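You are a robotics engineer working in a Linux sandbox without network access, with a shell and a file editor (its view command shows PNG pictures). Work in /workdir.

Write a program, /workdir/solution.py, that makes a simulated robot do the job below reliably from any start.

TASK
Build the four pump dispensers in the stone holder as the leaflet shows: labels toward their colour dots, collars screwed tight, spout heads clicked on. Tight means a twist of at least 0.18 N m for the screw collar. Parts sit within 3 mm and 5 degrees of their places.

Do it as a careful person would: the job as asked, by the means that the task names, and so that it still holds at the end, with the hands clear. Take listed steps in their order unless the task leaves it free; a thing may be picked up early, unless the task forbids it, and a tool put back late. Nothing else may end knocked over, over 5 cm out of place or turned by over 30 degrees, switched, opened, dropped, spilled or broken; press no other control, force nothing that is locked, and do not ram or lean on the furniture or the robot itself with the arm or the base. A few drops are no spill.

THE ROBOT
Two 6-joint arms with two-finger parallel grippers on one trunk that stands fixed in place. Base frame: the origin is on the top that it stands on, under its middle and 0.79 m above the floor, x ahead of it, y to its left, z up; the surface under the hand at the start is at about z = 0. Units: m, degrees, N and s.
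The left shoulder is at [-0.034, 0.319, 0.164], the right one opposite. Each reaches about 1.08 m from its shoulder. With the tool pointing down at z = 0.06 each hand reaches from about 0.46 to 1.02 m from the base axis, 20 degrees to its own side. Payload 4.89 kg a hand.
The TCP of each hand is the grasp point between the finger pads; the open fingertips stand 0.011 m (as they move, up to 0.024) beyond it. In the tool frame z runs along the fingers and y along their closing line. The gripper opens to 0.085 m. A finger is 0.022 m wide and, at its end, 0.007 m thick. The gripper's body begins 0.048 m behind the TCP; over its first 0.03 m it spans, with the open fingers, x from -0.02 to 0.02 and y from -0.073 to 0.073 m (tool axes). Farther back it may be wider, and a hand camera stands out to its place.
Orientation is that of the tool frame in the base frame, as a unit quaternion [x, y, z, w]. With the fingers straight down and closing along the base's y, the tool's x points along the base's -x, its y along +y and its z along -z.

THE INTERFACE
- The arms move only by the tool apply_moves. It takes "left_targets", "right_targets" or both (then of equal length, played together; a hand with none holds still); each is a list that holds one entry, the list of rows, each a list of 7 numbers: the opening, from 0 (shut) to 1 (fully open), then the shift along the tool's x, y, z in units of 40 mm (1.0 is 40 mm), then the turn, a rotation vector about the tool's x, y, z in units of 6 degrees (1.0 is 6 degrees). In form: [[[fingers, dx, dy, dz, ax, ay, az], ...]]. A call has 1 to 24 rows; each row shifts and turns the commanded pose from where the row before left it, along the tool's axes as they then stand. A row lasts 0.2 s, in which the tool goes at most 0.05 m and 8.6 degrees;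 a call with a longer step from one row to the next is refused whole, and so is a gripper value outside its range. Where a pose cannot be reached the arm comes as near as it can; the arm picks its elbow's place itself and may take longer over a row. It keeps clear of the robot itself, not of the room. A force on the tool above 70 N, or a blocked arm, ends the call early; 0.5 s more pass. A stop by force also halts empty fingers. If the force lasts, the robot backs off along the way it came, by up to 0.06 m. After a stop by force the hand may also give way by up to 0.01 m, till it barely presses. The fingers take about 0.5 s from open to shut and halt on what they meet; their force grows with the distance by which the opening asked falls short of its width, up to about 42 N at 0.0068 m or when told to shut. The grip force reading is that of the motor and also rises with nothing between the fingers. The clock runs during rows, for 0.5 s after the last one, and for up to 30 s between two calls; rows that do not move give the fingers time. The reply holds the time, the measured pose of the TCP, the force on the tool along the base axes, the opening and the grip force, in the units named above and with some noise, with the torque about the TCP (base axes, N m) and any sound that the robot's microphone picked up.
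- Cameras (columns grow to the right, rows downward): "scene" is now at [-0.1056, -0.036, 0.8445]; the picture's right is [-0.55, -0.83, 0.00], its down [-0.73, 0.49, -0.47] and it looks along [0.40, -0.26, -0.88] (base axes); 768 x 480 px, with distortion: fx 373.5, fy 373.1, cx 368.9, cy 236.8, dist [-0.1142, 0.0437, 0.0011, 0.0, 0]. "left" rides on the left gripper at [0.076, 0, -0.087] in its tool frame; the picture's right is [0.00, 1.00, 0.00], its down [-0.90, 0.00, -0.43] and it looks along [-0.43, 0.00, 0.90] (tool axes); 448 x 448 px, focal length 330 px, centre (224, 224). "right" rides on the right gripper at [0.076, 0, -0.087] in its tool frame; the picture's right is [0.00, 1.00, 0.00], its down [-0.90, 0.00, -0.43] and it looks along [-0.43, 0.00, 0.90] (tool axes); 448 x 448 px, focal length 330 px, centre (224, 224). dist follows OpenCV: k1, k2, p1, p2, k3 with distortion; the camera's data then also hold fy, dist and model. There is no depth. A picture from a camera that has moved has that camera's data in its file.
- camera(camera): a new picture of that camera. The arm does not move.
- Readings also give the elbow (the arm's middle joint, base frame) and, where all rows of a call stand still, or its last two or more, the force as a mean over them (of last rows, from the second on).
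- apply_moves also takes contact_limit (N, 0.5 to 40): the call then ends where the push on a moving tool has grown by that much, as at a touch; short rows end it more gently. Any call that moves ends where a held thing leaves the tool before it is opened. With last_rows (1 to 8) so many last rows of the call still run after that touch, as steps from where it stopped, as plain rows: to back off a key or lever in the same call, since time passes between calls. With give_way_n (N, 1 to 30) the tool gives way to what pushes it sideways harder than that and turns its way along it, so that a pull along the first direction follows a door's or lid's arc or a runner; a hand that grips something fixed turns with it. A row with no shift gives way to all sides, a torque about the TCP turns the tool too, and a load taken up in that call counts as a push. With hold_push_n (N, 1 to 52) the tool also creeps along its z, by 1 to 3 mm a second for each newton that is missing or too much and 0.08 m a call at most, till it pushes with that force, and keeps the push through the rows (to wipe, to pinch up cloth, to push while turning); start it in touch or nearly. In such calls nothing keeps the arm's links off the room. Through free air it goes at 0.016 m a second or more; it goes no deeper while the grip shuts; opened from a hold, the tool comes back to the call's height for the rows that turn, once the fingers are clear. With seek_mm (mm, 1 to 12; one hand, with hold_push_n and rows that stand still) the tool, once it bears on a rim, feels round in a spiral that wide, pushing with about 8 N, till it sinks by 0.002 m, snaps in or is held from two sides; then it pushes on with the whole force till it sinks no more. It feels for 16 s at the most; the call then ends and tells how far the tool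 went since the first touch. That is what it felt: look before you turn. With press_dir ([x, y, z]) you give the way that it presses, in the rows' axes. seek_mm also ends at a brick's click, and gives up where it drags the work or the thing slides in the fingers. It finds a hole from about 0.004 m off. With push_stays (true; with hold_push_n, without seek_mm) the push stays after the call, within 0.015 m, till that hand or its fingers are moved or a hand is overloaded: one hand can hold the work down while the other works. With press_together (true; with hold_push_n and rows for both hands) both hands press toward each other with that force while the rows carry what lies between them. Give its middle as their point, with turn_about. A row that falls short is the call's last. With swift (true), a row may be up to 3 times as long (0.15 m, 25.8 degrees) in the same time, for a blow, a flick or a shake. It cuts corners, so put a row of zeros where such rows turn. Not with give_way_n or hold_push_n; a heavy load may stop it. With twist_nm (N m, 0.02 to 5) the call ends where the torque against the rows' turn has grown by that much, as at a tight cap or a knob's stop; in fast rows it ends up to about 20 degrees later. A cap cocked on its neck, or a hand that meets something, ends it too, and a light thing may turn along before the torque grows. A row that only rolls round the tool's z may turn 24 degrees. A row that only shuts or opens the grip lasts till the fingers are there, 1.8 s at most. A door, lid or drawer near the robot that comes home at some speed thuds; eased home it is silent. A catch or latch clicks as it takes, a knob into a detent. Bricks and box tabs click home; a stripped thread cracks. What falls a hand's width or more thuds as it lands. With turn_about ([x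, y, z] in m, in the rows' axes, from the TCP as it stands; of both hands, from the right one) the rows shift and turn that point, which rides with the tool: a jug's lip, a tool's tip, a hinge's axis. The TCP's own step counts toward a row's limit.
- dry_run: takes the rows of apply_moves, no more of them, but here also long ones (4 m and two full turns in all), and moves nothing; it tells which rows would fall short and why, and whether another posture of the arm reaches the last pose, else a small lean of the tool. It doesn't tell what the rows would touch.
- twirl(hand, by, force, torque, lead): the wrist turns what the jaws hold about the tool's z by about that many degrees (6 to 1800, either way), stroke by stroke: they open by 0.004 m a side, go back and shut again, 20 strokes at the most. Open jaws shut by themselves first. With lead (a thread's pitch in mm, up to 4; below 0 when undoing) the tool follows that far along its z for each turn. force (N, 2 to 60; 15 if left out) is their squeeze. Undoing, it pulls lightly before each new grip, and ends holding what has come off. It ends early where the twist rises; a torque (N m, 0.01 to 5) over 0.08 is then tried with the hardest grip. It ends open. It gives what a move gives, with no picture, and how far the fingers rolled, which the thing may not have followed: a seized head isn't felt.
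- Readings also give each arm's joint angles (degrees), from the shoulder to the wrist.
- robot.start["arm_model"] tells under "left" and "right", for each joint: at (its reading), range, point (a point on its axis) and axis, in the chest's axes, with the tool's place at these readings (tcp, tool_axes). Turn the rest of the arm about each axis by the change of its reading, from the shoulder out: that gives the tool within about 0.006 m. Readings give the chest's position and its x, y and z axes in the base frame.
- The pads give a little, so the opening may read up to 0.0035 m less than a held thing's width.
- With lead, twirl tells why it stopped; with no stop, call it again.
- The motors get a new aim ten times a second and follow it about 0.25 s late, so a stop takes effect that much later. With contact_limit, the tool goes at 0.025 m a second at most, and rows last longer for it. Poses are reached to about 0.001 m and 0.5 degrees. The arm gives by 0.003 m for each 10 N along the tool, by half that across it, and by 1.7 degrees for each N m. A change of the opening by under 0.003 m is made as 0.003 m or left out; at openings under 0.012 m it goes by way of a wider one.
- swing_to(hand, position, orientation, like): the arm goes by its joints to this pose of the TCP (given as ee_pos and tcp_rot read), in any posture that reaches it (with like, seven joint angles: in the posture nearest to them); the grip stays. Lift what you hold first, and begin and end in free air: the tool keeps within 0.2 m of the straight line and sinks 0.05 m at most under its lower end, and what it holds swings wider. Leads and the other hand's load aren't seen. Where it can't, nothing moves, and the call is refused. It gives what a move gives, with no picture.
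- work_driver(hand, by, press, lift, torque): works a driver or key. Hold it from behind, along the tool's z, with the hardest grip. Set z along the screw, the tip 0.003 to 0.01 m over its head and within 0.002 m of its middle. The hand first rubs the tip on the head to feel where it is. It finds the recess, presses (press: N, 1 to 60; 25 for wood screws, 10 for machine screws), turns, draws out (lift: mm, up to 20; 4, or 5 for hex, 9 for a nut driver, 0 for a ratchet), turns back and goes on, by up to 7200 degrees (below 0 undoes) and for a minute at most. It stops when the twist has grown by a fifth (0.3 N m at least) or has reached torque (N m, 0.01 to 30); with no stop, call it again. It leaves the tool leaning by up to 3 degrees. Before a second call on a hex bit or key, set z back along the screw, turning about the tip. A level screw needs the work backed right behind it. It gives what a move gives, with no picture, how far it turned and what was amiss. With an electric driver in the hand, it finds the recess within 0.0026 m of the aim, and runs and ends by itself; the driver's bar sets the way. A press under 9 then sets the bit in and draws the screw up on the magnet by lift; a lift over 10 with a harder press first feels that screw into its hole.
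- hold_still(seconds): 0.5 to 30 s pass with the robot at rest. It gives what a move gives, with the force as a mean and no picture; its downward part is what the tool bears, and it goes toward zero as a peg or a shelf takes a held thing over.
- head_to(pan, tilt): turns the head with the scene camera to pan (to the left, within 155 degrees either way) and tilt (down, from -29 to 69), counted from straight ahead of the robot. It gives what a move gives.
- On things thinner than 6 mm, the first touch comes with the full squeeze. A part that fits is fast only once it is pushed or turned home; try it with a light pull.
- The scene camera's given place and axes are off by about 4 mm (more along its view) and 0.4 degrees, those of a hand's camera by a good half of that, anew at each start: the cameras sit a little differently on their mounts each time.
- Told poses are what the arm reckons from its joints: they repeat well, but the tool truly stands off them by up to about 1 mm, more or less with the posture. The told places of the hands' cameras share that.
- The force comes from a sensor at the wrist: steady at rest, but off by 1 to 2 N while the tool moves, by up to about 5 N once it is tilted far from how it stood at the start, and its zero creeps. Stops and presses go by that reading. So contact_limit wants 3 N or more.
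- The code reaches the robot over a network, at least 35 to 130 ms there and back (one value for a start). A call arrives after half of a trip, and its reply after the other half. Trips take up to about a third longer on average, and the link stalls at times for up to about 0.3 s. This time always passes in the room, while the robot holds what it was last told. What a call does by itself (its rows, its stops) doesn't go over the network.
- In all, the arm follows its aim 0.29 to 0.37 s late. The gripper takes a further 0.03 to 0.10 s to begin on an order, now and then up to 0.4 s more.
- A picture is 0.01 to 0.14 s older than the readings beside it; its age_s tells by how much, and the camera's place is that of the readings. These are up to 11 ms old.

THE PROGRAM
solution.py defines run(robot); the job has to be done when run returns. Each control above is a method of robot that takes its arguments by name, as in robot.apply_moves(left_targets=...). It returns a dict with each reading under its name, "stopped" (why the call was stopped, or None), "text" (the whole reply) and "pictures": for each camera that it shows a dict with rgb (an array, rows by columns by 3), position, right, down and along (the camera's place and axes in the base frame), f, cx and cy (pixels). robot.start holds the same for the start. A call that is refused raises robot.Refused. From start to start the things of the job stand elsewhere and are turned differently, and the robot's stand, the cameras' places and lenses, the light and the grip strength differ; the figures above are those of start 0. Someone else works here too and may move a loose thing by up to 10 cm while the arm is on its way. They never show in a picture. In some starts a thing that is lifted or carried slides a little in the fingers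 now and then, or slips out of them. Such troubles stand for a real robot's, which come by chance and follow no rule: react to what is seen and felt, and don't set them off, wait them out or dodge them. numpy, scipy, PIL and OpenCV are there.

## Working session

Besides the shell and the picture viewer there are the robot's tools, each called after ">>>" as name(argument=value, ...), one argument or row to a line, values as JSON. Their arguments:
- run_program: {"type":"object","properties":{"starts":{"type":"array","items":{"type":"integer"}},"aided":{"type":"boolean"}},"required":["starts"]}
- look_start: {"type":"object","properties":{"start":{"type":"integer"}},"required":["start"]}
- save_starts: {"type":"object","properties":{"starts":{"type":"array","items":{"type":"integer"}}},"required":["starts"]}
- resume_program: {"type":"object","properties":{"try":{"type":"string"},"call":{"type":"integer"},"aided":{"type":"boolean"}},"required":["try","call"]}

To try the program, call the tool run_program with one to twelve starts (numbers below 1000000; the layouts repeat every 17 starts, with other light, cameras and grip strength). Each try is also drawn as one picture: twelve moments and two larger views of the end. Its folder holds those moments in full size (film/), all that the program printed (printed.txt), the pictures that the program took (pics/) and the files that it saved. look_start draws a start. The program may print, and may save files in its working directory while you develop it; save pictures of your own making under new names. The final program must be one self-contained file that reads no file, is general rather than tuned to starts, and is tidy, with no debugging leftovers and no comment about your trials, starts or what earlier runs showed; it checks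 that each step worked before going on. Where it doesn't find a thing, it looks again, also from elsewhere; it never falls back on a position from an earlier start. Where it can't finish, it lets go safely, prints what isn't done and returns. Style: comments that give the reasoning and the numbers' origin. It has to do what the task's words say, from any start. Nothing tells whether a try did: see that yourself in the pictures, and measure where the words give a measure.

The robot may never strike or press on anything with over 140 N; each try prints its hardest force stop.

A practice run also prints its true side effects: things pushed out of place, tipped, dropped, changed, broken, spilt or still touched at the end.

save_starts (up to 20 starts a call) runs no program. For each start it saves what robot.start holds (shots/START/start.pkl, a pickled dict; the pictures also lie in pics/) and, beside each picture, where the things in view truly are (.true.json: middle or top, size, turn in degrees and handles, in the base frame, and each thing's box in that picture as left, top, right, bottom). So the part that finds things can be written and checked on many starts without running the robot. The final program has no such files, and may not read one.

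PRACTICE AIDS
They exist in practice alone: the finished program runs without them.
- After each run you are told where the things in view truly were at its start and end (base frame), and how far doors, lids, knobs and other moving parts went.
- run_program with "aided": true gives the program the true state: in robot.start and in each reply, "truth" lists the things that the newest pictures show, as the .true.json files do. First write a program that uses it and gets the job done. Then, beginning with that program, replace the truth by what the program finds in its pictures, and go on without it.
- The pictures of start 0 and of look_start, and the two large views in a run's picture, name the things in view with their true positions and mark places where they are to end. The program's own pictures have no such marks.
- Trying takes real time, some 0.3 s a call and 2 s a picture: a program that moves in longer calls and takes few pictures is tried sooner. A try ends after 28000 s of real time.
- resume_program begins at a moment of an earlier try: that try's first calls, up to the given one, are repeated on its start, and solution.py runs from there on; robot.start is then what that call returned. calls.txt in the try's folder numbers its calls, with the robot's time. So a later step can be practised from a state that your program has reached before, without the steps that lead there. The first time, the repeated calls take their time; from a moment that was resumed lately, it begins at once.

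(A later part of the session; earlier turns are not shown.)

```bash
cd /workdir; sed -n 200,400p src/d_eyes.py
```

```text
    """How well the pictures show the thing, give or take slack (m), at each of these shifts from
    where it is; from 0 to 1."""
    found, looked, most = np.zeros(len(shifts)), 0, 12
    for picture in (picture for picture in pictures if picture.faces(thing)):
        blur = int(np.clip(np.rint(slack * picture.f / np.linalg.norm(thing.middle - picture.p) - 0.5), 1, 5))
        points, normals = picture.edges(thing, others + picture.hand * held, 1.5 + blur, framed=False)
        v, u = picture.pixels(points + shifts[:, None])
        shown = np.ones(v.shape, bool) if held else picture.free[v, u]
        directions = np.rint(bearing(normals) / 22.5).astype(int) % 8
        found += (picture.edge_maps(blur)[directions, v, u] * shown).sum(1)
        looked, most = looked + shown.sum(1), max(most, len(points))
    return found / np.maximum(looked, 0.7 * most)   # a glimpse of a corner is not enough


def has_tones(thing, picture, shifts):
    """Whether the picture shows the thing's place, at each shift, and is as dark or pale there
    as the thing would make it."""
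    tone, spots = TONES[thing.kind]
    if thing.kind == "bottle" and thing.lying:   # its dark hole only shows from above
        return picture.free[picture.pixels(thing.middle + shifts)]
    pixels = [picture.pixels(thing.at(*spot) + shifts) for spot in spots]
    shown, fits = np.array([picture.free[at] for at in pixels]), np.array([picture.tones[tone][at] for at in pixels])
    return (shown.mean(0) > 0.7) & (fits | ~shown).all(0)


def settle_on(thing, pictures, others, height=0.003):
    """The thing, fitted as one that rests on something. Round things keep their yaw."""
    tilt, yaw = 6 * thing.lying, 6 * (thing.lying or thing.kind not in ROUND)
    return fit(thing, [picture for picture in pictures if picture.faces(thing)], others,
               [0.004, 0.004, height * (thing.kind != "holder"), tilt, tilt, yaw], reaches=(5, 3.5, 2.5, 2, 1.5, 1.5))


def search(poses, pictures, others, low, high, count):
    """Up to count things that rest in one of the poses, with their middles between two corners
    of the bench; the clearest first."""
    step = 0.006 if poses[0].kind == "holder" else 0.003
    x, y = grid(np.arange(low[0], high[0], step), np.arange(low[1], high[1], step))
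    places = np.column_stack([x, y, 0 * x])
    places = places[distances(places + 0.012 * UP, [b for other in others for b in other.blocks()]) > 0.003]
    cells = (places[:, :2] - low) // 0.09 @ [100, 1]   # over a cell, a thing looks much the same
    guesses = []
    for pose in poses:
        likely = np.any([has_tones(pose, picture, places) for picture in pictures], 0)
        for cell in np.unique(cells[likely]):
            here = places[likely & (cells == cell)]
            scores = match(pose.turned(shift=here.mean(0)), pictures, [], here - here.mean(0), 0.7 * step)
            for _ in range(3):
                best = here[scores.argmax()]
                guesses.append((scores.max(), pose.turned(shift=best)))
                scores = scores * (np.linalg.norm(here - best, axis=1) > 0.02)
    tried = []
    for score, guess in sorted(guesses, key=lambda guess: -guess[0]):
        if score > 0.15 and len(tried) < 4 * count + 8 and sum(np.linalg.norm(guess.middle - t.middle) < 0.012 for t in tried) < 2:
            tried.append(guess)
    found = []
    for thing in sorted(filter(None, (settle_on(guess, pictures, others) for guess in tried)), key=lambda t: -t.score):
        if len(found) < count and not any(thing.overlaps(t) for t in others + found):
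            thing = settle_on(thing, pictures, others + found)   # those found so far may hide some of it
            if thing and thing.score > SURE and any(has_tones(thing, picture, np.zeros(3)) for picture in pictures):
                found.append(thing)
    return found


def measure(thing, pictures, others):
    """The thing as the pictures show it, if the last of them has it within about 10 mm of where
    it is thought to be; else None. A part in the holder has less play, and a known height."""
    fitted = thing.pocket is not None
    steps = 0.0015 * (np.arange(-3, 4) if fitted else np.arange(-6, 7))
    shifts = np.column_stack(grid(steps, steps, [0.0]))
    turns = ([0, -2, 2] if thing.kind == "holder" else np.arange(-24, 25, 6) if thing.kind == "head" else
             [0] if fitted or (thing.kind in ROUND and not thing.lying) else [0, -8, 8])
    guesses = [thing.turned(turn("z", angle)) for angle in turns]
    scores = np.array([match(guess, pictures[-1:], others, shifts, 0.001) for guess in guesses])
    k, i = np.unravel_index((scores - 5 * np.linalg.norm(shifts, axis=1)).argmax(), scores.shape)
    seen = settle_on(guesses[k].turned(shift=shifts[i]), pictures, others, 0 if fitted else 0.003)
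    if seen and not fitted and thing.kind != "holder":
        # Pictures tell the distance less well than a known floor does. Pumps hang 3 mm over their tray.
        floors = np.array([TRAY + 0.003] if thing.kind == "pump" and thing.upright else [0, TRAY])
        drop, sight = floors[abs(floors - seen.floor).argmin()] - seen.floor, seen.middle - pictures[-1].p
        seen = settle_on(seen.turned(shift=sight * drop / sight[2]), pictures, others, 0)
    return seen if seen and pictures[-1].share_of(seen, others) > SURE else None


def in_hand(load, picture, carried):
    """The load, in the tool's frame, as it sits in the fingers; None if it isn't seen there. From
    one side, lower and farther off look much alike. So its place along the pads is measured while
    it still stands on its floor; once carried, it is taken to slide down or to turn between them."""
    tool = picture.hand[0]
    thing, bare = load.carried_by(tool.p, tool.axes), copy.copy(picture)
    bare.hand = [tool]
    pads, along = tool.p + pinch_depth(load.kind) * tool.axes[:, 2], np.cross(tool.axes[:, 1], UP)
    spread = ([0.0004, 0.001, 0.002] if carried else [0.002, 0.001, 0.0003]) + [0.7, 1.5, 2 * (load.kind not in ROUND)]
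    fitted = lambda guess: fit(guess, [bare], [], spread, np.column_stack([along, np.cross(UP, along), UP]), pads)
    x, y, down = grid(np.arange(-0.003, 0.0031, 0.001), [-0.001, 0, 0.001], np.arange(-0.006, 0.03, 0.001) * carried)
    shifts = np.unique(np.outer(x, along) + np.outer(y, tool.axes[:, 1]) - np.outer(down, UP), axis=0)
    guesses = {}

    def try_out(tilt, spin):
        swing = Rotation.from_rotvec(tilt * tool.axes[:, 1], degrees=True).as_matrix()
        guess = thing.moved(pads + swing @ (thing.p - pads), swing @ thing.axes @ turn("z", spin))
        scores = match(guess, [bare], [], shifts, 0.0006, held=True) - 40 * np.linalg.norm(shifts[:, :2], axis=1)
        guesses[tilt, spin] = scores.max() - 0.004 * abs(tilt) - 0.001 * abs(spin), guess.turned(shift=shifts[scores.argmax()])

    ranked = lambda: sorted(guesses, key=lambda angles: -guesses[angles][0])
    for spin in range(-48, 49, 4) if load.kind == "head" else [0]:   # its spout is a lever to spin it by
        try_out(0, spin)
    spin = ranked()[0][1]
    for tilt in range(-24, 25, 3) if carried else []:
        try_out(tilt, spin)
    seen = fitted(thing)
    for angles in ranked()[:3]:
        other = fitted(guesses[angles][1])
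        if other and (not seen or other.score > seen.score + 0.08):
            seen = other
    return seen.seen_from(tool.p, tool.axes) if seen and seen.score > 0.35 else None


def hue(colours):
    """A colour by its ratios, which light changes little, and only a quarter of its brightness."""
    level = np.log(np.median(colours, 0) + 8)
    return level - 0.75 * level.mean()


def read_dots(holder, pictures, others):
    """Turns the holder's front to the side with the dots, and gives their colours."""
    readings = []
    for side in (holder, holder.turned(turn("z", 180))):
        patch = np.column_stack(grid([-0.002, 0, 0.002], [-0.002, 0, 0.002], [0])) @ side.axes.T
        colours = [np.vstack([picture.colours_at(side.at(x, DOT_Y, HOLDER_TOP) + patch, side, others) for picture in pictures])
                   for x in POCKET_X]
        if min(map(len, colours)) >= 5:
            hues = np.array([hue(c) for c in colours])
            readings.append((hues.std(0).sum(), side.axes, hues))
    variety, axes, hues = max(readings, key=lambda reading: reading[0], default=(0, None, None))
    if variety < 0.4:   # bare stone is much the same all along
        return None
    holder.axes = axes
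    return hues


def label_on(side, picture, others):
    """How clearly the picture shows white paper on a bottle's front: a label gives over 1.5, bare
    plastic under 1.25 in light or shade. NaN if that side is not in sight."""
    patch = lambda *heights: side.p + np.column_stack(grid(np.linspace(-0.012, 0.012, 7), [-0.022], heights)) @ side.axes.T
    label, above, below = (picture.colours_at(points, side, others) for points in
                           (patch(*np.linspace(0.036, 0.060, 9)), patch(0.070, 0.072), patch(0.021, 0.024)))
    if unit(picture.p - side.at(0, -0.022, 0.05)) @ -side.axes[:, 1] < 0.25 or len(label) < 30 or len(above) < 6:
        return np.nan
    paper = np.percentile(label, 70, axis=0) + 8   # between the lines of print
    plastic = np.max([np.median(strip, 0) + 8 for strip in (above, below) if len(strip) >= 6], 0)
    return min((paper / plastic).max(), 2) * paper.min() / picture.bench


def read_bottle(bottle, pictures, others):
    """Notes the bottle's colour, and turns its front to the side that bears the label."""
    sides = [bottle.moved(bottle.p, bottle.axes @ turn("z", 90 * k)) for k in range(4)]
    shoulder = np.column_stack(grid(np.linspace(-0.014, 0.014, 7), [-0.015, -0.017], [0.0762]))
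    body = np.vstack([picture.colours_at(side.p + shoulder @ side.axes.T, side, others) for side in sides for picture in pictures])
    labels = np.ma.median(np.ma.masked_invalid([[label_on(side, picture, others) for side in sides] for picture in pictures]), 0).filled(0)
    if len(body) > 10 and labels.max() > 1.4 and labels.max() > 1.3 * np.sort(labels)[-2]:
        bottle.axes, bottle.colour, bottle.faced = sides[labels.argmax()].axes, hue(body), True


class Camera:
    """The camera on a hand."""

    def __init__(self, arm):
        self.arm, self.data = arm, arm.robot.start["pictures"][arm.hand]
        self.place, self.axes, self.score = CAMERA_PLACE, CAMERA_AXES, SURE
        self.calibrate()

    def calibrate(self):
        """Finds how the camera truly sits on its mount, from a picture of the open fingers. It is
        said to be off by about 2 mm and 0.25 degrees."""
        if self.score > 0.8 or self.arm.width < Arm.FULL - 0.001:
            return
        picture, pads = Picture(self.data, CAMERA_PLACE, CAMERA_AXES, []), Thing("pads", (0, 0, 0))
        shifts = np.column_stack(grid(*[np.arange(-0.008, 0.0081, 0.0007)] * 3))
        pads.p = shifts[match(pads, [picture], [], shifts, 0.0005, held=True).argmax()]
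        pads = fit(pads, [picture], [], [0.004] * 3 + [0.35] * 3, pivot=pads.p + CAMERA_PLACE)
        if pads and pads.score > self.score:
            self.place, self.axes, self.score = pads.axes.T @ (CAMERA_PLACE - pads.p), pads.axes.T @ CAMERA_AXES, pads.score

    def view(self, p, axes, kind=View):
        """What it has in sight with the tool in this pose."""
        hand = Thing("hand", p, axes=axes)
        hand.shape = hand_shape(self.arm.width)
        load = [self.arm.load.carried_by(p, axes)] if self.arm.load else []
        return kind(self.data, p + axes @ self.place, axes @ self.axes, [hand] + load)

    def take(self):
        self.data = self.arm.robot.camera(camera=self.arm.hand)["pictures"][self.arm.hand]
        self.calibrate()
        # The picture's own axes have more digits than the reading of the tool's.
        told = np.column_stack([self.data[name] for name in ("right", "down", "along")])
        return self.view(self.arm.p, Rotation.from_matrix(told @ CAMERA_AXES.T).as_matrix(), Picture)
```

```bash
cd /workdir; cat src/e_job.py
```

```text
# ---------------------------------------------------------------------------------------------
# What stands where, and which hand can take it where.
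# ---------------------------------------------------------------------------------------------
HOVER_LOOSE, HOVER_FITTED = 0.128, 0.160   # heights for a carried part: over the rack, over the heads
LEANS = np.array([0.0, 15, 25, 35, 45])
# A quarter turn of a part on the bench takes the tool from one of these leans to the other.
# They leave the camera and the wrist equally far, about 0.025 m, over the bench.
TURNING_LEANS = (50.0, -40.0)


def pad_reach(axes, direction):
    """How far the pads, 22 mm wide, stand out in a direction from where they pinch."""
    return 0.006 * (axes[..., 2] @ direction) + 0.011 * abs(axes[..., 0] @ direction)


def grips(thing):
    """The headings and leans at which a part may be taken, and what each costs."""
    if thing.lying:   # across its axis; a pump has to be turned upright in the air
        sides, leans = grid([0.0, 180], [-25.0, -15, 0, 15, 25, 35] if thing.kind == "pump" else [0.0, 15])
    elif thing.kind in ROUND:
        sides, leans = grid(np.arange(0.0, 360, 10), LEANS)
    elif thing.kind == "bottle":   # by two opposite sides
        sides, leans = grid(np.arange(0.0, 360, 90), LEANS[:3])
    else:   # across its spout, or nearly so
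        sides, leans = grid(np.add.outer([90.0, 270], [-12, 0, 12] if thing.upright else [0]).ravel(), LEANS[:3])
    headings = thing.direction + sides
    costs = 0.6 * abs(wrap(sides, 90)) * (thing.kind == "head")
    for barred in thing.barred:
        costs = costs + 60 * (abs(wrap(headings - barred, 180)) < 35)
    return headings, leans, costs


def grip_pose(thing, heading, lean):
    """The tool's pose on a part that rests."""
    axes, low = pointing(heading, lean), GRIP[thing.kind][2]
    if thing.lying:   # the spout of a head lies level: the pads stay short of it
        low = -0.010 if thing.kind == "head" else 0.035 if thing.kind == "bottle" else low
        pinch = thing.p + np.multiply.outer(low + pad_reach(axes, -thing.axes[:, 2]), thing.axes[:, 2])
        pinch[..., 2] = np.maximum(pinch[..., 2], thing.floor + 0.003 + pad_reach(axes, -UP))
    else:
        pinch = thing.middle + np.multiply.outer(thing.floor - thing.middle[2] + low + pad_reach(axes, -UP), UP)
    return pinch - pinch_depth(thing.kind) * axes[..., 2], axes


def holding(load, goal):
    """The tool's pose that puts its load where the goal is."""
    axes = goal.axes @ load.axes.T
    return goal.p - axes @ load.p, axes


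def heading_of(axes):
    return bearing(np.cross(UP, axes[..., 1]))


def hover_rise(thing):
    """How far a part has to be lifted from its place before it can travel."""
    return max((HOVER_LOOSE if thing.pocket is None else HOVER_FITTED) - thing.floor, 0.03)


def hover(hand, thing, p, axes):
    return inverse(hand, p + hover_rise(thing) * UP, axes)


def tool_balls(width, load=None):
    balls = [(*load.at(x, y, z), r) for x, y, z, r in BALLS[load.kind]] if load else []
    return np.vstack([hand_balls(width)] + balls)


def needs_turning(thing):
    """A pump goes into its bottle straight from where it lies; other parts are stood up first."""
    return not thing.upright and thing.kind != "pump"


class Plan:
    """Which hand takes which part with which grip, and where it puts it."""

    def __init__(self, cost, hand, thing, heading, lean, goal):
        self.cost, self.hand, self.thing, self.heading, self.lean, self.goal = cost, hand, thing, heading, lean, goal
        self.load = thing.seen_from(*grip_pose(thing, heading, lean))


class Bench:
    def __init__(self, robot):
        self.robot = robot
        self.arms = {hand: Arm(robot, hand) for hand in OTHER}
        self.room = Room(robot.start["pictures"]["scene"]["position"])
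        self.hand = "left"                    # the one that is out; the other one is parked
        self.holder, self.rack, self.dots = None, None, None
        self.strip = None                     # from y to y: between rack and bottles nothing foreign lies
        self.loose = []                       # parts that are still to be fitted
        self.built = [{} for _ in POCKET_X]   # the parts in each pocket, by kind

    def things(self, but=None):
        fitted = [part for parts in self.built for part in parts.values()]
        return [t for t in self.loose + fitted + [self.holder, self.rack] if t not in (None, but)]

    def blocks(self, but=None):
        """All that is known to be in the way, but for a part and what it goes onto."""
        spared = lambda t: t is but or (but is not None and but.pocket is not None and t.pocket == but.pocket)
        return [b for thing in self.things() if not spared(thing) for b in thing.blocks()]

    def home(self, kind, pocket):
        """A part as it is to end."""
        part = Thing(kind, self.holder.at(POCKET_X[pocket], 0, POCKET_FLOOR + HOME[kind]), self.holder.yaw)
        part.pocket, part.faced = pocket, True
        return part

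    def goals(self, kind, pocket):
        """The ways in which a part may go home: a round one turned at will."""
        home = self.home(kind, pocket)
        return [home.turned(turn("z", yaw)) for yaw in range(0, 360 if kind in ROUND else 1, 10)]

    def column_costs(self, hand, thing, p, axes, opening, level=CLUTTER):
        """What it costs to go straight down to each of these poses on a part; infinite where it
        can't be done."""
        rise = hover_rise(thing) * np.array([0, 0.1, 0.25, 0.5, 0.75, 1])
        q = inverse(hand, p[:, None] + rise[:, None] * UP, axes[:, None])
        balls, other, blocks = hand_balls(opening), PARKED[OTHER[hand]], self.blocks(thing)
        if level < CLUTTER:
            blocks += [block((0, y + side), 2, 1, CLUTTER) for y, side in zip(self.strip, (-1, 1))]
        leeway = self.room.leeway(hand, q[:, 0], balls, blocks, other, level)
        ok = leeway > 0
        leeway[ok] = np.minimum(self.room.leeway(hand, q[ok], balls, blocks, other, level).min(-1),
                                self.room.leeway(hand, q[ok, -1], balls, blocks, other) + 0.004)
        # Room for the fingers counts most, then an upright tool, then joints far from their ends.
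        lean = np.degrees(np.arccos(np.clip(-axes[:, 2, 2], -1, 1)))
        strain = np.maximum(abs(q[..., 5]).max(-1) - 140, 0) + np.maximum(30 - q[..., 2].min(-1), 0)
        cost = 2500 * np.maximum(0.008 - leeway, 0) + 0.4 * lean + 0.2 * strain + 0.02 * abs(q[:, 0, 5])
        return np.where(leeway > 0, cost, np.inf)

    def plans(self, hand, thing, goals):
        """For each grip that this hand can get on the part, the best of the goals: these are the
        part in one place, turned in several ways."""
        width, opening, _ = GRIP[thing.kind]
        headings, leans, costs = grips(thing)
        costs = costs + self.column_costs(hand, thing, *grip_pose(thing, headings, leans), opening)
        usable = [i for i in np.argsort(costs) if np.isfinite(costs[i])]
        if thing.kind in ROUND and not thing.lying:   # one heading is as good as another for what follows
            usable = {leans[i]: i for i in usable[::-1]}.values()
        plans = []
        for i in usable:
            plan = Plan(costs[i], hand, thing, headings[i], leans[i], None)
            p, axes = (np.array(values) for values in zip(*(holding(plan.load, goal) for goal in goals)))
            there = self.column_costs(hand, goals[0], p, axes, width + 0.010)
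            for lean in TURNING_LEANS * needs_turning(thing):
                low = pointing(heading_of(axes), lean)
                pinch = goals[0].middle + (goals[0].floor + 0.015 - goals[0].middle[2]) * UP
                there = there + self.column_costs(hand, goals[0], pinch - 0.018 * low[..., 2], low, opening, RIM)
            plan.cost, plan.goal = plan.cost + there.min(), goals[there.argmin()]
            plans += [plan] * int(np.isfinite(plan.cost))
        return plans

    def passable(self, plan):
        """Whether the arm gets to the part, on to its goal, and back to its parking place."""
        hand, thing, empty = plan.hand, plan.thing, hand_balls(Arm.FULL)
        stops = [self.arms[hand].q, hover(hand, thing, *holding(plan.load, thing)),
                 hover(hand, plan.goal, *holding(plan.load, plan.goal)), PARKED[hand]]
        legs = [(empty, self.blocks()), (tool_balls(GRIP[thing.kind][0], plan.load), self.blocks(thing)),
                (empty, self.blocks(thing) + plan.goal.blocks())]
        return all(self.room.path(hand, a, b, balls, blocks, PARKED[OTHER[hand]]) is not None
                   for a, b, (balls, blocks) in zip(stops, stops[1:], legs))

    def best(self, plans):
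        """The cheapest plan that is passable, or None. Changing hands costs extra."""
        plans = sorted(plans, key=lambda plan: plan.cost + 8 * (plan.hand != self.hand))
        for hand in dict.fromkeys(plan.hand for plan in plans):
            for plan in [plan for plan in plans if plan.hand == hand][:8]:
                if self.passable(plan):
                    return plan
        return None

    def choose(self, options):
        """The best plan for any of these pairs of a part and its goals, or None."""
        return self.best(plan for thing, goals in options for hand in self.arms for plan in self.plans(hand, thing, goals))


# ---------------------------------------------------------------------------------------------
# Getting about and looking.
# ---------------------------------------------------------------------------------------------
# Where the things of the job can be: from the robot's foot to the leaflet, within the hands' reach.
BENCH_LOW, BENCH_HIGH = np.array([0.07, -0.75]), np.array([0.475, 0.33])


class Scout(Bench):
    def __init__(self, robot):
        super().__init__(robot)
        self.cameras = {hand: Camera(arm) for hand, arm in self.arms.items()}

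    def travel(self, arm, goal, opening=None):
        """Takes the arm to a posture, over and around everything."""
        for _ in range(3):
            balls = tool_balls(max(arm.width, opening or 0), arm.load)
            path = self.room.path(arm.hand, arm.q, goal, balls, self.blocks(), self.arms[OTHER[arm.hand]].q)
            if path is None:
                raise Trouble(f"the {arm.hand} arm finds no clear way")
            arm.follow(path, opening)
            if np.linalg.norm(arm.p - forward(arm.hand, goal)[0][7]) < 0.015 and abs(arm.q - goal).max() < 6:
                return
        raise Trouble(f"the {arm.hand} arm did not arrive")

    def park(self, hand):
        if abs(self.arms[hand].q - PARKED[hand]).max() > 6:
            self.travel(self.arms[hand], PARKED[hand])

    def use(self, hand):
        """Parks the other arm and returns this one."""
        self.park(OTHER[hand])
        self.hand = hand
        return self.arms[hand]

    def unfold(self, arm):
        """An arm may start bent over backwards, elbow down. Rows can't bring it out of that."""
        if abs(inverse(arm.hand, arm.p, arm.axes) - arm.q)[:5].max() < 5:
            return
        base, roll = np.clip(arm.q[[0, 5]], -160, 160)
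        for shoulder, elbow in ((-24, 80), (-30, 95), (-15, 70), (-24, 54)):
            try:
                return arm.swing(np.array([base, shoulder, elbow, shoulder + elbow, 90, roll]))
            except self.robot.Refused:
                continue
        raise Trouble(f"the {arm.hand} arm can't be brought into its working posture")

    def look_at(self, target, distance, heading=None, pitch=10, hands=("left", "right")):
        """A picture of the target by the first of the hands that has a free sight of it, or None.
        The camera stands off the target toward heading, by pitch degrees, or as nearly so as it can."""
        target = np.array(target, float)
        headings, pitches = grid(np.arange(0.0, 360, 15), pitch + np.array([-10.0, 0, 10, 20]))
        axes = pointing(headings, 14 - pitches)   # 14 degrees off the tool's z is clear of the fingers
        eyes = target + distance * apply(turn("z", headings) @ turn("y", pitches), UP)
        sight = target + np.linspace(0.05 / distance, 1, 25)[:, None, None] * (eyes - target)
        hidden = distances(sight, self.blocks() + [post(SHOULDER, 0.07, 0.23)]).min(0) < 0.005
        wish = 4 * abs(pitches - pitch) + (0 if heading is None else 3 * abs(wrap(headings - heading)))
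        for hand in hands:
            q = inverse(hand, eyes - axes @ CAMERA_PLACE, axes)
            free = self.room.leeway(hand, q, hand_balls(Arm.FULL), self.blocks(), PARKED[OTHER[hand]]) > 0.003
            cost = np.where(free & (hidden == hidden.min()), wish + abs(q - self.arms[hand].q) @ [1, 1, 1, 0.5, 0.5, 0.2], np.inf)
            if np.isfinite(cost).any():
                try:
                    self.travel(self.use(hand), q[cost.argmin()], Arm.FULL)
                except Trouble:
                    continue
                return self.cameras[hand].take()
        return None

    def look_around(self, views):
        return [picture for picture in (self.look_at(*view) for view in views) if picture]

    def sweep(self, again):
        """Pictures of the whole bench; when again, from other places."""
        random = self.room.random
        if not again:
            return self.look_around([((0.28, y, 0), 0.42, 180, 15) for y in np.linspace(0.17, -0.53, 5)])
        return self.look_around([((random.uniform(0.2, 0.36), y, 0), 0.33, random.uniform(0, 360), 10, hands)
                                 for hands, ys in ((["left"], np.linspace(0.2, -0.45, 5)), (["right"], [-0.5, -0.63])) for y in ys])

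    def lacking(self, kind):
        """How many parts of this kind are neither fitted nor found."""
        return sum(kind not in parts for parts in self.built) - sum(t.kind == kind for t in self.loose)

    def collect(self, kind, pictures, fallen, low=BENCH_LOW, high=BENCH_HIGH):
        """Adds the lacking parts that these pictures show."""
        if self.lacking(kind) and pictures:
            poses = rest_poses(kind) + (rest_poses(kind, fallen=True) if fallen else [])
            found = search(poses, pictures, self.things(), np.maximum(low, BENCH_LOW), np.minimum(high, BENCH_HIGH), self.lacking(kind))
            self.loose += found
            for bottle in (t for t in found if kind == "bottle" and t.upright):
                read_bottle(bottle, pictures, self.things(bottle))

    def survey(self):
        """Finds the holder, the rack and the parts; big things first, as they hide the small ones."""
        for again in (False, True, True):
            pictures = self.sweep(again)
            if self.dots is None:
                self.holder = next(iter(search(rest_poses("holder"), pictures, [], BENCH_LOW, BENCH_HIGH, 1)), None)
            for kind in STEPS:
                self.collect(kind, pictures, False)
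                if kind == "pump":
                    self.find_rack()
            if self.dots is None and self.holder:
                self.inspect_holder()
            if self.dots is not None and not any(map(self.lacking, STEPS)):
                break
        if self.dots is None:
            raise Trouble("the holder is not to be found")
        across = [t.p[1] for t in self.things() if t.kind in ("bottle", "pump", "holder")]
        self.strip = min(across), max(across) + 0.02

    def find_rack(self):
        """The rack is a bar, 0.25 m long, in which the pumps hang in a row."""
        pumps = np.array([t.p for t in self.loose if t.kind == "pump"])
        if len(pumps) > 1:
            along = np.linalg.svd(pumps - pumps.mean(0))[2][0]
            self.rack = Thing("rack", pumps.mean(0) * [1, 1, 0], bearing(along))
            self.rack.shape = [(block(AXIS, 0.227 - np.ptp(pumps @ along) / 2, 0.015, 0.048, 0, 0, 0), "")]

    def inspect_holder(self):
        """Measures the holder from near by, and reads its dots."""
        pictures = self.look_around([(self.holder.at(x, 0, HOLDER_TOP), 0.24) for x in (-0.05, 0.05)])
        seen = pictures and measure(self.holder, pictures, self.things(self.holder))
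        if seen:
            self.dots, self.holder = read_dots(seen, pictures, self.things(self.holder)), seen

    def check_holder(self):
        """Looks whether the holder is still where it was; if not, all that it holds went with it."""
        old, others = self.holder, self.loose + [self.rack] * (self.rack is not None)
        for heading in (180, 90):
            pictures = self.look_around([(old.p, 0.36, heading)])
            if not pictures or measure(old, pictures, self.things(old)):
                return
            for new in search(rest_poses("holder"), pictures, others, old.p[:2] - 0.12, old.p[:2] + 0.12, 1):
                self.holder = new.turned(turn("z", 180 * (abs(wrap(new.yaw - old.yaw)) > 90)))
                for parts in self.built:
                    for kind, part in parts.items():
                        parts[kind] = part.seen_from(old.p, old.axes).carried_by(self.holder.p, self.holder.axes)
                return

    def find(self, kind, place):
        """Looks for a part that is no longer at a place: around there from two sides, then everywhere."""
        place, wanted = np.append(place[:2], 0), self.lacking(kind) - 1
        for heading, reach in ((None, 0.13), (self.room.random.uniform(0, 360), 0.18)):
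            if self.lacking(kind) > wanted:
                pictures = self.look_around([(place, 2.4 * reach, heading)])
                self.collect(kind, pictures, True, place[:2] - reach, place[:2] + reach)
        if self.lacking(kind) > wanted:
            self.collect(kind, self.sweep(True), True)

    def face(self, bottle):
        """Looks at a bottle from corner to corner till its label is found."""
        pictures = []
        for corner in (45, 225, 135, 315):
            pictures += self.look_around([(bottle.middle, 0.26, bottle.yaw + corner, 35)])
            seen = pictures and measure(bottle, pictures, self.things(bottle))
            if not seen:
                break
            bottle.p, bottle.axes = seen.p, seen.axes
            read_bottle(bottle, pictures, self.things(bottle))
            if bottle.faced:
                return
        self.loose.remove(bottle)
        raise Missing(bottle, "a bottle's label is not to be seen")

    def free_spots(self):
        """Places in the strip where a picture shows the bench or a tray's floor plain and bare;
        those farthest from everything first."""
        middle = 0.6 * self.strip[1] + 0.4 * self.strip[0]
        picture = self.look_at((0.28, middle, 0), 0.40, 180)
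        if picture is None:
            return []
        x, y = grid(np.arange(0.16, 0.42, 0.015), np.arange(*self.strip, 0.015))
        spots = np.column_stack([x, y, np.full(len(x), TRAY / 2)])
        at = picture.pixels(spots[:, None] + np.column_stack(grid(*[np.linspace(-0.03, 0.03, 21)] * 2, [0])))
        edgy = np.where(picture.free[at], picture.edge_maps(1).max(0)[at] > 0.5, 1).mean(1)
        room = distances(spots, self.blocks())
        chosen = []
        for i in np.argsort(edgy - np.minimum(room, 0.1)):
            if edgy[i] < 0.05 and room[i] > 0.045 and all(np.linalg.norm(spots[i] - s) > 0.035 for s in chosen):
                chosen.append(spots[i])
        return chosen
```

```bash
cd /workdir; cat src/f_steps.py
```

```text
# ---------------------------------------------------------------------------------------------
# The work itself.
# ---------------------------------------------------------------------------------------------
# For each part: how far over its place it first meets what it goes onto (m), the push (N) at which
# it has arrived, and how far over its place it may then be. A collar stops on the thread 8.5 mm
# up, or at 14 mm on the pump's flange, from where it drops when let go. A head stops 8.5 mm up
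# before it clicks; at 12.5 mm it has missed the stem.
FITTING = {"bottle": (0.022, 8, 0.004), "pump": (0.070, 5, 0.003), "collar": (0.044, 4, 0.0155), "head": (0.0125, 4, 0.0105)}
UNSCREWED = 0.0085
PITCH = 3      # of the thread, mm
TWIST = 0.3    # N m: well over the 0.18 asked, as the wrist reads it to about 0.05
TRIES = 12     # for the four parts of one kind


class Job(Scout):
    def __init__(self, robot):
        super().__init__(robot)
        self.tight = [False] * len(POCKET_X)
        self.origin = None   # where the part in hand was taken from
        self.lost = None     # where a part went missing

    # ----- taking and setting down -----
    def pick(self, plan):
        arm, thing = self.use(plan.hand), plan.thing
        side = plan.heading - thing.direction
        self.travel(arm, hover(arm.hand, thing, *holding(plan.load, thing)), Arm.FULL)
        pictures = []
        for gap in (0.018, 0.004):   # from the fingertips down to its top
            pictures.append(self.cameras[arm.hand].take())
            seen = measure(thing, pictures, self.things(thing))
            if seen:
                thing.p, thing.axes = seen.p, seen.axes
            elif len(pictures) > 1:   # from higher up, something may have hidden it
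                self.loose.remove(thing)
                raise Missing(thing, f"a {thing.kind} is not where it was")
            p, axes = grip_pose(thing, thing.direction + side, plan.lean)
            pinch = p[2] + pinch_depth(thing.kind) * axes[2, 2]
            depth = thing.heights.max() - (pinch - pad_reach(axes, -UP))
            arm.approach(p + (depth + gap) * UP, axes, GRIP[thing.kind][1])
        if arm.feel(p, axes, 5):   # a finger is on a tray's rim: a higher grip will do if the pads get 4.5 mm
            arm.line(arm.p + 0.0015 * UP, axes)
            if thing.heights.max() - (pinch + arm.p[2] - p[2] + 0.006 / axes[2, 2]) < 0.0045:
                thing.barred += (thing.direction + side,)
                raise Trouble(f"the fingers met something beside a {thing.kind}")
        self.loose.remove(thing)
        self.origin = thing
        self.close_on(arm, thing)
        arm.line(arm.p + hover_rise(thing) * UP, axes, step=0.02)

    def close_on(self, arm, thing):
        width, opening, _ = GRIP[thing.kind]
        if abs(arm.grip(0) - width) > 0.003:
            arm.grip(opening)
            raise Missing(thing, f"the fingers did not close on a {thing.kind}")
        arm.load = thing.seen_from(arm.p, arm.axes)
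        arm.load.p[1] = 0   # the fingers centre it
        arm.load.shape, arm.load.barred = SHAPES[thing.kind], ()
        arm.load = in_hand(arm.load, self.cameras[arm.hand].take(), False) or arm.load

    def let_go(self, arm, gap=0.010):
        """Opens the fingers by that much, and gives the part as it stays behind."""
        thing, arm.load = arm.load.carried_by(arm.p, arm.axes), None
        arm.grip(GRIP[thing.kind][0] + gap)
        return thing

    def touch_down(self, arm, goal):
        """Lowers the load till it stands; it may hang lower in the fingers than it was taken."""
        p, axes = holding(arm.load, goal)
        arm.line(np.append(p[:2], arm.p[2]), axes)
        if not arm.feel(np.append(p[:2], arm.p[2] - arm.load.carried_by(arm.p, axes).floor - 0.012), axes, 4):
            raise Trouble(f"a {goal.kind} finds nothing to stand on")

    def set_down(self, arm, goal, turning=False):
        self.travel(arm, hover(arm.hand, goal, *holding(arm.load, goal)))
        self.touch_down(arm, goal)
        # A head that is held along its spout can only be laid on its top; the rest needs a new grip.
        while turning and not (goal := arm.load.carried_by(arm.p, arm.axes)).upright and (
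                goal.lying or goal.kind != "head" or abs(arm.load.axes[1, 1]) < 0.7):
            self.quarter_turn(arm)
        thing = self.let_go(arm)
        thing.pocket = None
        self.loose.append(thing)
        arm.line(arm.p + hover_rise(thing) * UP)

    def quarter_turn(self, arm):
        """Tips a fallen part over onto its next face. While the hand swings back for it, the part
        lies on the bench between the loosened fingers, so that it can't roll off."""
        thing, heading = self.let_go(arm, 0.004), heading_of(arm.axes)
        ahead = turn("z", heading)[:, 0]
        if not thing.lying:   # upside down: a head goes onto its back, with the spout in the air
            face = thing.axes[:, 1] if thing.kind == "head" else ahead
        else:
            face = thing.axes[:, 2] * (1 if thing.kind == "head" and abs(thing.axes[2, 1]) < 0.7 else -1)
        way = 1 if face @ ahead > 0 else -1
        first, second = (pointing(heading, lean) for lean in TURNING_LEANS[::way])
        tipped = thing.turned(second @ first.T)
        tipped.p[2] += thing.floor - tipped.floor
        # The pads stay 3 mm inside the face that is down now and the one that will be.
        pinch = thing.middle
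        for direction, pose in ((-UP, thing), (way * ahead, tipped)):
            pinch = pinch - direction * max(0.003 + pad_reach(first, direction) - (pose.middle[2] - pose.floor), 0)
        arm.line(pinch - pinch_depth(thing.kind) * first[:, 2], first)
        self.close_on(arm, thing)
        arm.line(arm.p + (0.025 + HEIGHT[thing.kind] / 3) * UP, first)
        self.touch_down(arm, tipped)

    # ----- fitting -----
    def peek(self, arm, p, axes, seat, rank):
        """A picture from near this pose, with the load moved out of the line of sight to the seat;
        with rank, from the next best place."""
        camera, back = self.cameras[arm.hand], np.cross(axes[:, 1], UP)
        points = p + np.outer([0.035, 0.05, 0.02, 0, -0.03, -0.05], back)
        q = inverse(arm.hand, points, axes)
        free = self.room.leeway(arm.hand, q, tool_balls(arm.width, arm.load), self.blocks(), self.arms[OTHER[arm.hand]].q) > 0
        free[3] = True   # the plan has seen to that one
        views = [camera.view(point, axes) for point in points]
        shown = [len(view.edges(seat, self.things(seat) + view.hand)[0]) + 1 for view in views]
        order = np.argsort(-(shown * np.linspace(1, 0.7, len(points)) * free))
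        self.travel(arm, q[order[rank % free.sum()]])
        return camera.take()

    def remeasure(self, thing, picture):
        """Notes where the picture shows the holder or a fitted part; tells whether it does."""
        seen = measure(thing, [picture], self.things(thing))
        if seen:
            thing.p, thing.axes = seen.p, seen.axes
        return seen is not None

    def line_up(self, arm, goal, rank):
        """Measures the load and its seat in one picture, so that the arm's and the camera's errors
        cancel. Gives the goal as it truly lies."""
        parts = self.built[goal.pocket]
        seat = parts.get("pump") or parts.get("bottle") or self.holder
        p, axes = holding(arm.load, goal)
        picture = self.peek(arm, p + hover_rise(goal) * UP, axes, seat, rank)
        arm.load = in_hand(arm.load, picture, True) or arm.load
        picture.hand[1] = arm.load.carried_by(picture.hand[0].p, picture.hand[0].axes)
        if not self.remeasure(seat, picture):
            raise Trouble(f"the place for a {goal.kind} is not to be seen")
        home = self.home(goal.kind, goal.pocket)
        if parts:
            home.p[:2] = seat.p[:2]
        return home.moved(home.p, goal.axes if goal.kind in ROUND else home.axes)

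    def place(self, arm, goal, rank):
        entry, force, most = FITTING[goal.kind]
        goal = self.line_up(arm, goal, rank)
        p, axes = holding(arm.load, goal)
        arm.line(p + hover_rise(goal) * UP, axes)
        arm.approach(p + (entry + 0.005) * UP, axes)
        if goal.kind == "head":   # its spout has to point right before it clicks: a last look
            arm.load = in_hand(arm.load, self.cameras[arm.hand].take(), True) or arm.load
            p, axes = holding(arm.load, goal)
            arm.approach(p + (entry + 0.003) * UP, axes)
        touched = arm.feel(p - 0.007 * UP, axes, force)
        if most < arm.p[2] - p[2] < entry + 0.003 and goal.kind != "pump":   # on a rim; a tube would bend
            arm.seek(10)
        if not touched or arm.p[2] - p[2] > most:
            raise Trouble(f"a {goal.kind} does not go in")
        if goal.kind == "head":
            self.click_on(arm, goal)
        self.let_go(arm)
        goal.p[2] += UNSCREWED * (goal.kind == "collar")
        self.built[goal.pocket][goal.kind] = goal
        arm.line(p + hover_rise(goal) * UP, axes)
        if not self.sight(goal):
            del self.built[goal.pocket][goal.kind]
            raise Missing(goal, f"a {goal.kind} did not stay in its place")

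    def click_on(self, arm, goal):
        """Pushes a head down its stem till it snaps. The arm gives by 3 mm for each 10 N."""
        for force in (17, 25, 30):
            if "snap" not in arm.reply["text"]:
                p, axes = holding(arm.load, goal)
                arm.feel(np.append(arm.p[:2], p[2] - 0.0005 * force), axes, force)
            if "snap" in arm.reply["text"]:
                return
            arm.load = in_hand(arm.load, self.cameras[arm.hand].take(), True) or arm.load   # the pads may slide instead
            if arm.load.carried_by(arm.p, arm.axes).p[2] < goal.p[2] + 0.002:
                return
        raise Trouble("a head does not click on")

    def sight(self, part):
        """Whether a fitted part is to be seen in its place, from where the hand is or from the sides."""
        pictures = (self.look_at(part.middle + 0.03 * UP, 0.22, self.holder.yaw + side, 20) for side in (90, -90))
        return self.remeasure(part, self.cameras[self.hand].take()) or any(p and self.remeasure(part, p) for p in pictures)

    def screwing_plan(self, collar):
        """The hand and heading that leave the wrist free to roll by 90 degrees either way."""
        headings, plans = np.arange(0.0, 360, 10), []
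        p, axes = grip_pose(collar, headings, 0 * headings)
        for hand, arm in self.arms.items():
            costs, q = self.column_costs(hand, collar, p, axes, GRIP["collar"][1]), hover(hand, collar, p, axes)
            for i in np.flatnonzero(np.isfinite(costs)):
                free = next((n for n in range(9) if not np.isfinite(costs[i - n - 1] + costs[(i + n + 1) % len(costs)])), 9)
                stroke = min(10 * free, JOINT_MAX[5] - abs(q[i, 5]))
                cost = 2 * (90 - stroke) + 0.05 * abs(q[i] - arm.q).sum() + 20 * (hand != self.hand)
                plans.append(Plan(cost, hand, collar, headings[i], 0.0, collar))
        return self.best(plans)

    def tighten(self, pocket):
        collar = self.built[pocket]["collar"]
        plan = self.screwing_plan(collar)
        if plan is None:
            raise Trouble("no hand gets at a collar to screw it")
        arm, home, pump = self.use(plan.hand), self.home("collar", pocket), self.built[pocket]["pump"]
        self.travel(arm, hover(arm.hand, collar, *holding(plan.load, collar)), GRIP["collar"][1])
        if not self.remeasure(pump, self.cameras[arm.hand].take()):
            self.check_holder()
            raise Trouble("a bottle is not to be seen where it was")
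        collar.p[:2] = pump.p[:2]
        p, axes = grip_pose(collar, plan.heading, 0.0)
        arm.approach(p, axes)
        # The fingers follow the thread down: three turns, and one to spare so that the twist ends it.
        lowest, resists = p[2] - (collar.p[2] - home.p[2]) - PITCH / 1000, False
        for _ in range(3):   # a twirl gives up after about a minute
            if not resists and arm.p[2] > lowest + 0.0003:
                arm.twirl(by=360 * 1000 * (arm.p[2] - lowest) / PITCH, force=15, torque=TWIST, lead=PITCH)
                resists = "rose to the torque" in arm.reply["text"]
        collar.p[2] = self.gauge(arm, collar, axes)
        self.tight[pocket] = resists and collar.p[2] < home.p[2] + 0.0025
        if resists and not self.tight[pocket]:   # cocked on its thread: off with it, for a new start
            arm.grip(GRIP["collar"][1])
            arm.approach(*grip_pose(collar, plan.heading, 0.0))
            arm.twirl(by=-360 * 1000 * max(home.p[2] + UNSCREWED - collar.p[2], 0.001) / PITCH, force=30, lead=-PITCH)
            arm.grip(GRIP["collar"][1])
            collar.p[2] = home.p[2] + UNSCREWED
        arm.line(np.append(arm.p[:2], p[2] + hover_rise(collar)))
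        if not self.tight[pocket]:
            raise Trouble("a collar is not screwed home yet")

    def gauge(self, arm, collar, axes):
        """The height of a collar's foot, from a touch on its top to both sides of the pump's boss."""
        opening = 0.021
        p = collar.p + (HEIGHT["collar"] + fingertip(opening)) * UP
        arm.line(p + 0.008 * UP, axes)
        arm.grip(opening)
        if not arm.feel(p - (UNSCREWED + 0.006) * UP, axes, 4):
            raise Trouble("a collar is not to be felt on its bottle")
        height = collar.p[2] + arm.p[2] - p[2]
        arm.line(arm.p + 0.005 * UP, axes)
        return height

    def straighten(self, head):
        """Turns a head that is clicked on till its spout points to the front."""
        plan = self.choose([(head, [self.home("head", head.pocket)])])
        if plan is None:
            raise Trouble("no hand gets at a head to turn it")
        arm = self.use(plan.hand)
        self.travel(arm, hover(arm.hand, head, *holding(plan.load, head)), GRIP["head"][1])
        self.remeasure(head, self.cameras[arm.hand].take())
        p, axes = holding(plan.load, head)
        off = wrap(head.yaw - self.holder.yaw)
        arm.approach(p, axes)
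        arm.grip(0)
        # The bottle turns along through its 3 degrees of play; going that far beyond and back centres it again.
        for swing in turn("z", [-off - 3 * np.sign(off), -off]):
            arm.line(head.p + swing @ (p - head.p), swing @ axes)
        arm.grip(GRIP["head"][1])
        head.axes = self.holder.axes
        arm.line(arm.p + hover_rise(head) * UP)
        self.sight(head)

    # ----- the order of things -----
    def open_pockets(self, kind):
        """The pockets that are ready for this kind of part. Those near the right arm's base come
        last, as what stands there is in the way of its shoulder."""
        ready = [k for k, parts in enumerate(self.built)
                 if len(parts) == STEPS.index(kind) and (kind != "head" or self.tight[k])]
        return sorted(ready, key=lambda k: -np.linalg.norm((self.home(kind, k).p - SHOULDER)[:2]))

    def direct_plan(self, parts):
        """A plan that takes one of these parts, all of a kind, straight home; or None."""
        parts = [part for part in parts if not needs_turning(part)]
        if not parts:
            return None
        kind, pockets = parts[0].kind, self.open_pockets(parts[0].kind)
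        choices = [(parts, k) for k in pockets]
        if kind == "bottle":   # each to the dot of its colour
            unlike = np.linalg.norm(self.dots[pockets, None] - [part.colour for part in parts], axis=-1)
            choices = [([parts[i]], pockets[k]) for k, i in zip(*linear_sum_assignment(unlike))]
        plans = (self.choose([(part, self.goals(kind, k)) for part in parts]) for parts, k in choices)
        return next(filter(None, plans), None)

    def spot_plan(self, thing):
        """A plan that takes a part to a free spot: to be stood up there, or to be taken on from
        there by either hand. An upright pump can't stand anywhere."""
        if thing.kind == "pump" and thing.upright:
            return None
        goals = self.goals(thing.kind, (self.open_pockets(thing.kind) or [1])[0])
        for spot in self.free_spots()[:8]:
            there = thing.turned(shift=spot - np.append(thing.middle[:2], thing.floor))
            there.barred = ()
            poses = [there.turned(turn("z", yaw)) for yaw in range(0, 360, 15)]
            if not needs_turning(thing):
                self.loose.remove(thing)
                onward = lambda pose: self.choose([(pose, goals)])
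                poses = poses * bool(onward(there)) if thing.upright else list(filter(onward, poses[::3]))
                self.loose.append(thing)
            plan = poses and self.choose([(thing, poses)])
            if plan:
                return plan
        return None

    def cut_off(self, goal):
        """The parts for later steps that no hand could fetch once this goal stands: the right
        arm's shoulder housing sweeps 0.2 m around its base, lower than a bottle's top."""
        if np.linalg.norm((goal.p - SHOULDER)[:2]) > 0.23:
            return []
        self.built[goal.pocket][goal.kind] = goal
        parts = [t for t in self.loose if t.kind in STEPS[STEPS.index(goal.kind) + 1:] and not self.choose([(t, [t])])]
        del self.built[goal.pocket][goal.kind]
        return parts

    def next_plan(self, kind):
        parts = [t for t in self.loose if t.kind == kind]
        plan = self.direct_plan(parts)
        if plan:
            early = (self.spot_plan(part) or self.direct_plan([part]) for part in self.cut_off(plan.goal))
            return next(filter(None, early), plan)
        return next(filter(None, map(self.spot_plan, parts)), None)

    def fit_one(self, kind):
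        """Brings one part home, or at least nearer to it."""
        if self.lacking(kind) and not any(t.kind == kind for t in self.loose):
            self.collect(kind, self.sweep(True), True)
        for bottle in [t for t in self.loose if t.upright and not t.faced]:
            self.face(bottle)
        plan = self.next_plan(kind)
        if plan is None:
            raise Trouble(f"no {kind} is to be had")
        self.pick(plan)
        arm = self.arms[plan.hand]
        if plan.goal.pocket is None:
            return self.set_down(arm, plan.goal, needs_turning(plan.thing))
        for rank in range(4):
            try:
                return self.place(arm, plan.goal, rank)
            except Trouble as trouble:
                if arm.load is None or rank == 3:
                    raise
                print(f"Once more: {trouble}.")
                self.withdraw(arm)

    def withdraw(self, arm):
        """Straight up, out of whatever the hand is among."""
        rises = np.arange(0, 0.2, 0.01)
        leeway = self.room.leeway(arm.hand, inverse(arm.hand, arm.p + np.outer(rises, UP), arm.axes),
                                  tool_balls(arm.width, arm.load), self.blocks(), self.arms[OTHER[arm.hand]].q)
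        arm.line(arm.p + rises[np.minimum(leeway, 0).argmax()] * UP, step=0.02)

    def tidy_up(self):
        """After trouble: gets the hand clear and empty, and looks for what has gone missing."""
        arm = self.arms[self.hand]
        if arm.opening == 0 and not arm.load:
            arm.grip(min(arm.width + 0.010, Arm.FULL))
        self.withdraw(arm)
        if arm.load:
            self.set_down(arm, self.origin)
            self.check_holder()
        lost, self.lost = self.lost, None
        if lost and self.lacking(lost.kind):
            self.find(lost.kind, lost.middle)

    def keep_at(self, step, todo):
        """Runs the step on what is still to do, till nothing is or the tries are used up."""
        tidy = True
        for _ in range(TRIES):
            if not todo():
                break
            try:
                if not tidy:
                    self.tidy_up()
                    tidy = True
                step()
            except (Trouble, self.robot.Refused) as trouble:
                print(f"Trouble: {trouble}.")
                self.lost, tidy = getattr(trouble, "thing", self.lost), False
        if not tidy:
            self.tidy_up()

    def untight(self):
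        return [k for k, parts in enumerate(self.built) if "collar" in parts and not self.tight[k]]

    def skewed(self):
        """The heads that point over 3 degrees off; 5 are allowed, and the pictures tell it to about 1."""
        return [parts["head"] for parts in self.built if "head" in parts and abs(wrap(parts["head"].yaw - self.holder.yaw)) > 3]

    def build(self):
        self.park("left")
        self.unfold(self.arms["right"])
        self.survey()
        for kind in STEPS:
            self.keep_at(lambda: self.fit_one(kind), lambda: self.open_pockets(kind))
            self.keep_at(lambda: self.tighten(self.untight()[0]), self.untight)
        self.keep_at(lambda: self.straighten(self.skewed()[0]), self.skewed)

    def finish(self):
        """Lets go of anything still held, parks the hands and says what is not done."""
        for arm in self.arms.values():
            try:
                if arm.load:
                    arm.feel(np.append(arm.p[:2], 0), arm.axes, 4)
                    self.let_go(arm)
                self.withdraw(arm)
                self.park(arm.hand)
            except (Trouble, self.robot.Refused) as trouble:
                print(f"The {arm.hand} arm stays where it is: {trouble}.")
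        undone = [f"no {kind} in place {k + 1}" for k, parts in enumerate(self.built) for kind in STEPS if kind not in parts]
        undone += [f"the collar in place {k + 1} is not tight" for k in self.untight()]
        undone += [f"the head in place {head.pocket + 1} is askew" for head in self.skewed()]
        print(f"Not done: {'; '.join(undone)}." if undone else "All four dispensers are built.")


def run(robot):
    job = Job(robot)
    try:
        job.build()
    except (Trouble, robot.Refused) as trouble:
        print(f"Giving up: {trouble}.")
    job.finish()
```

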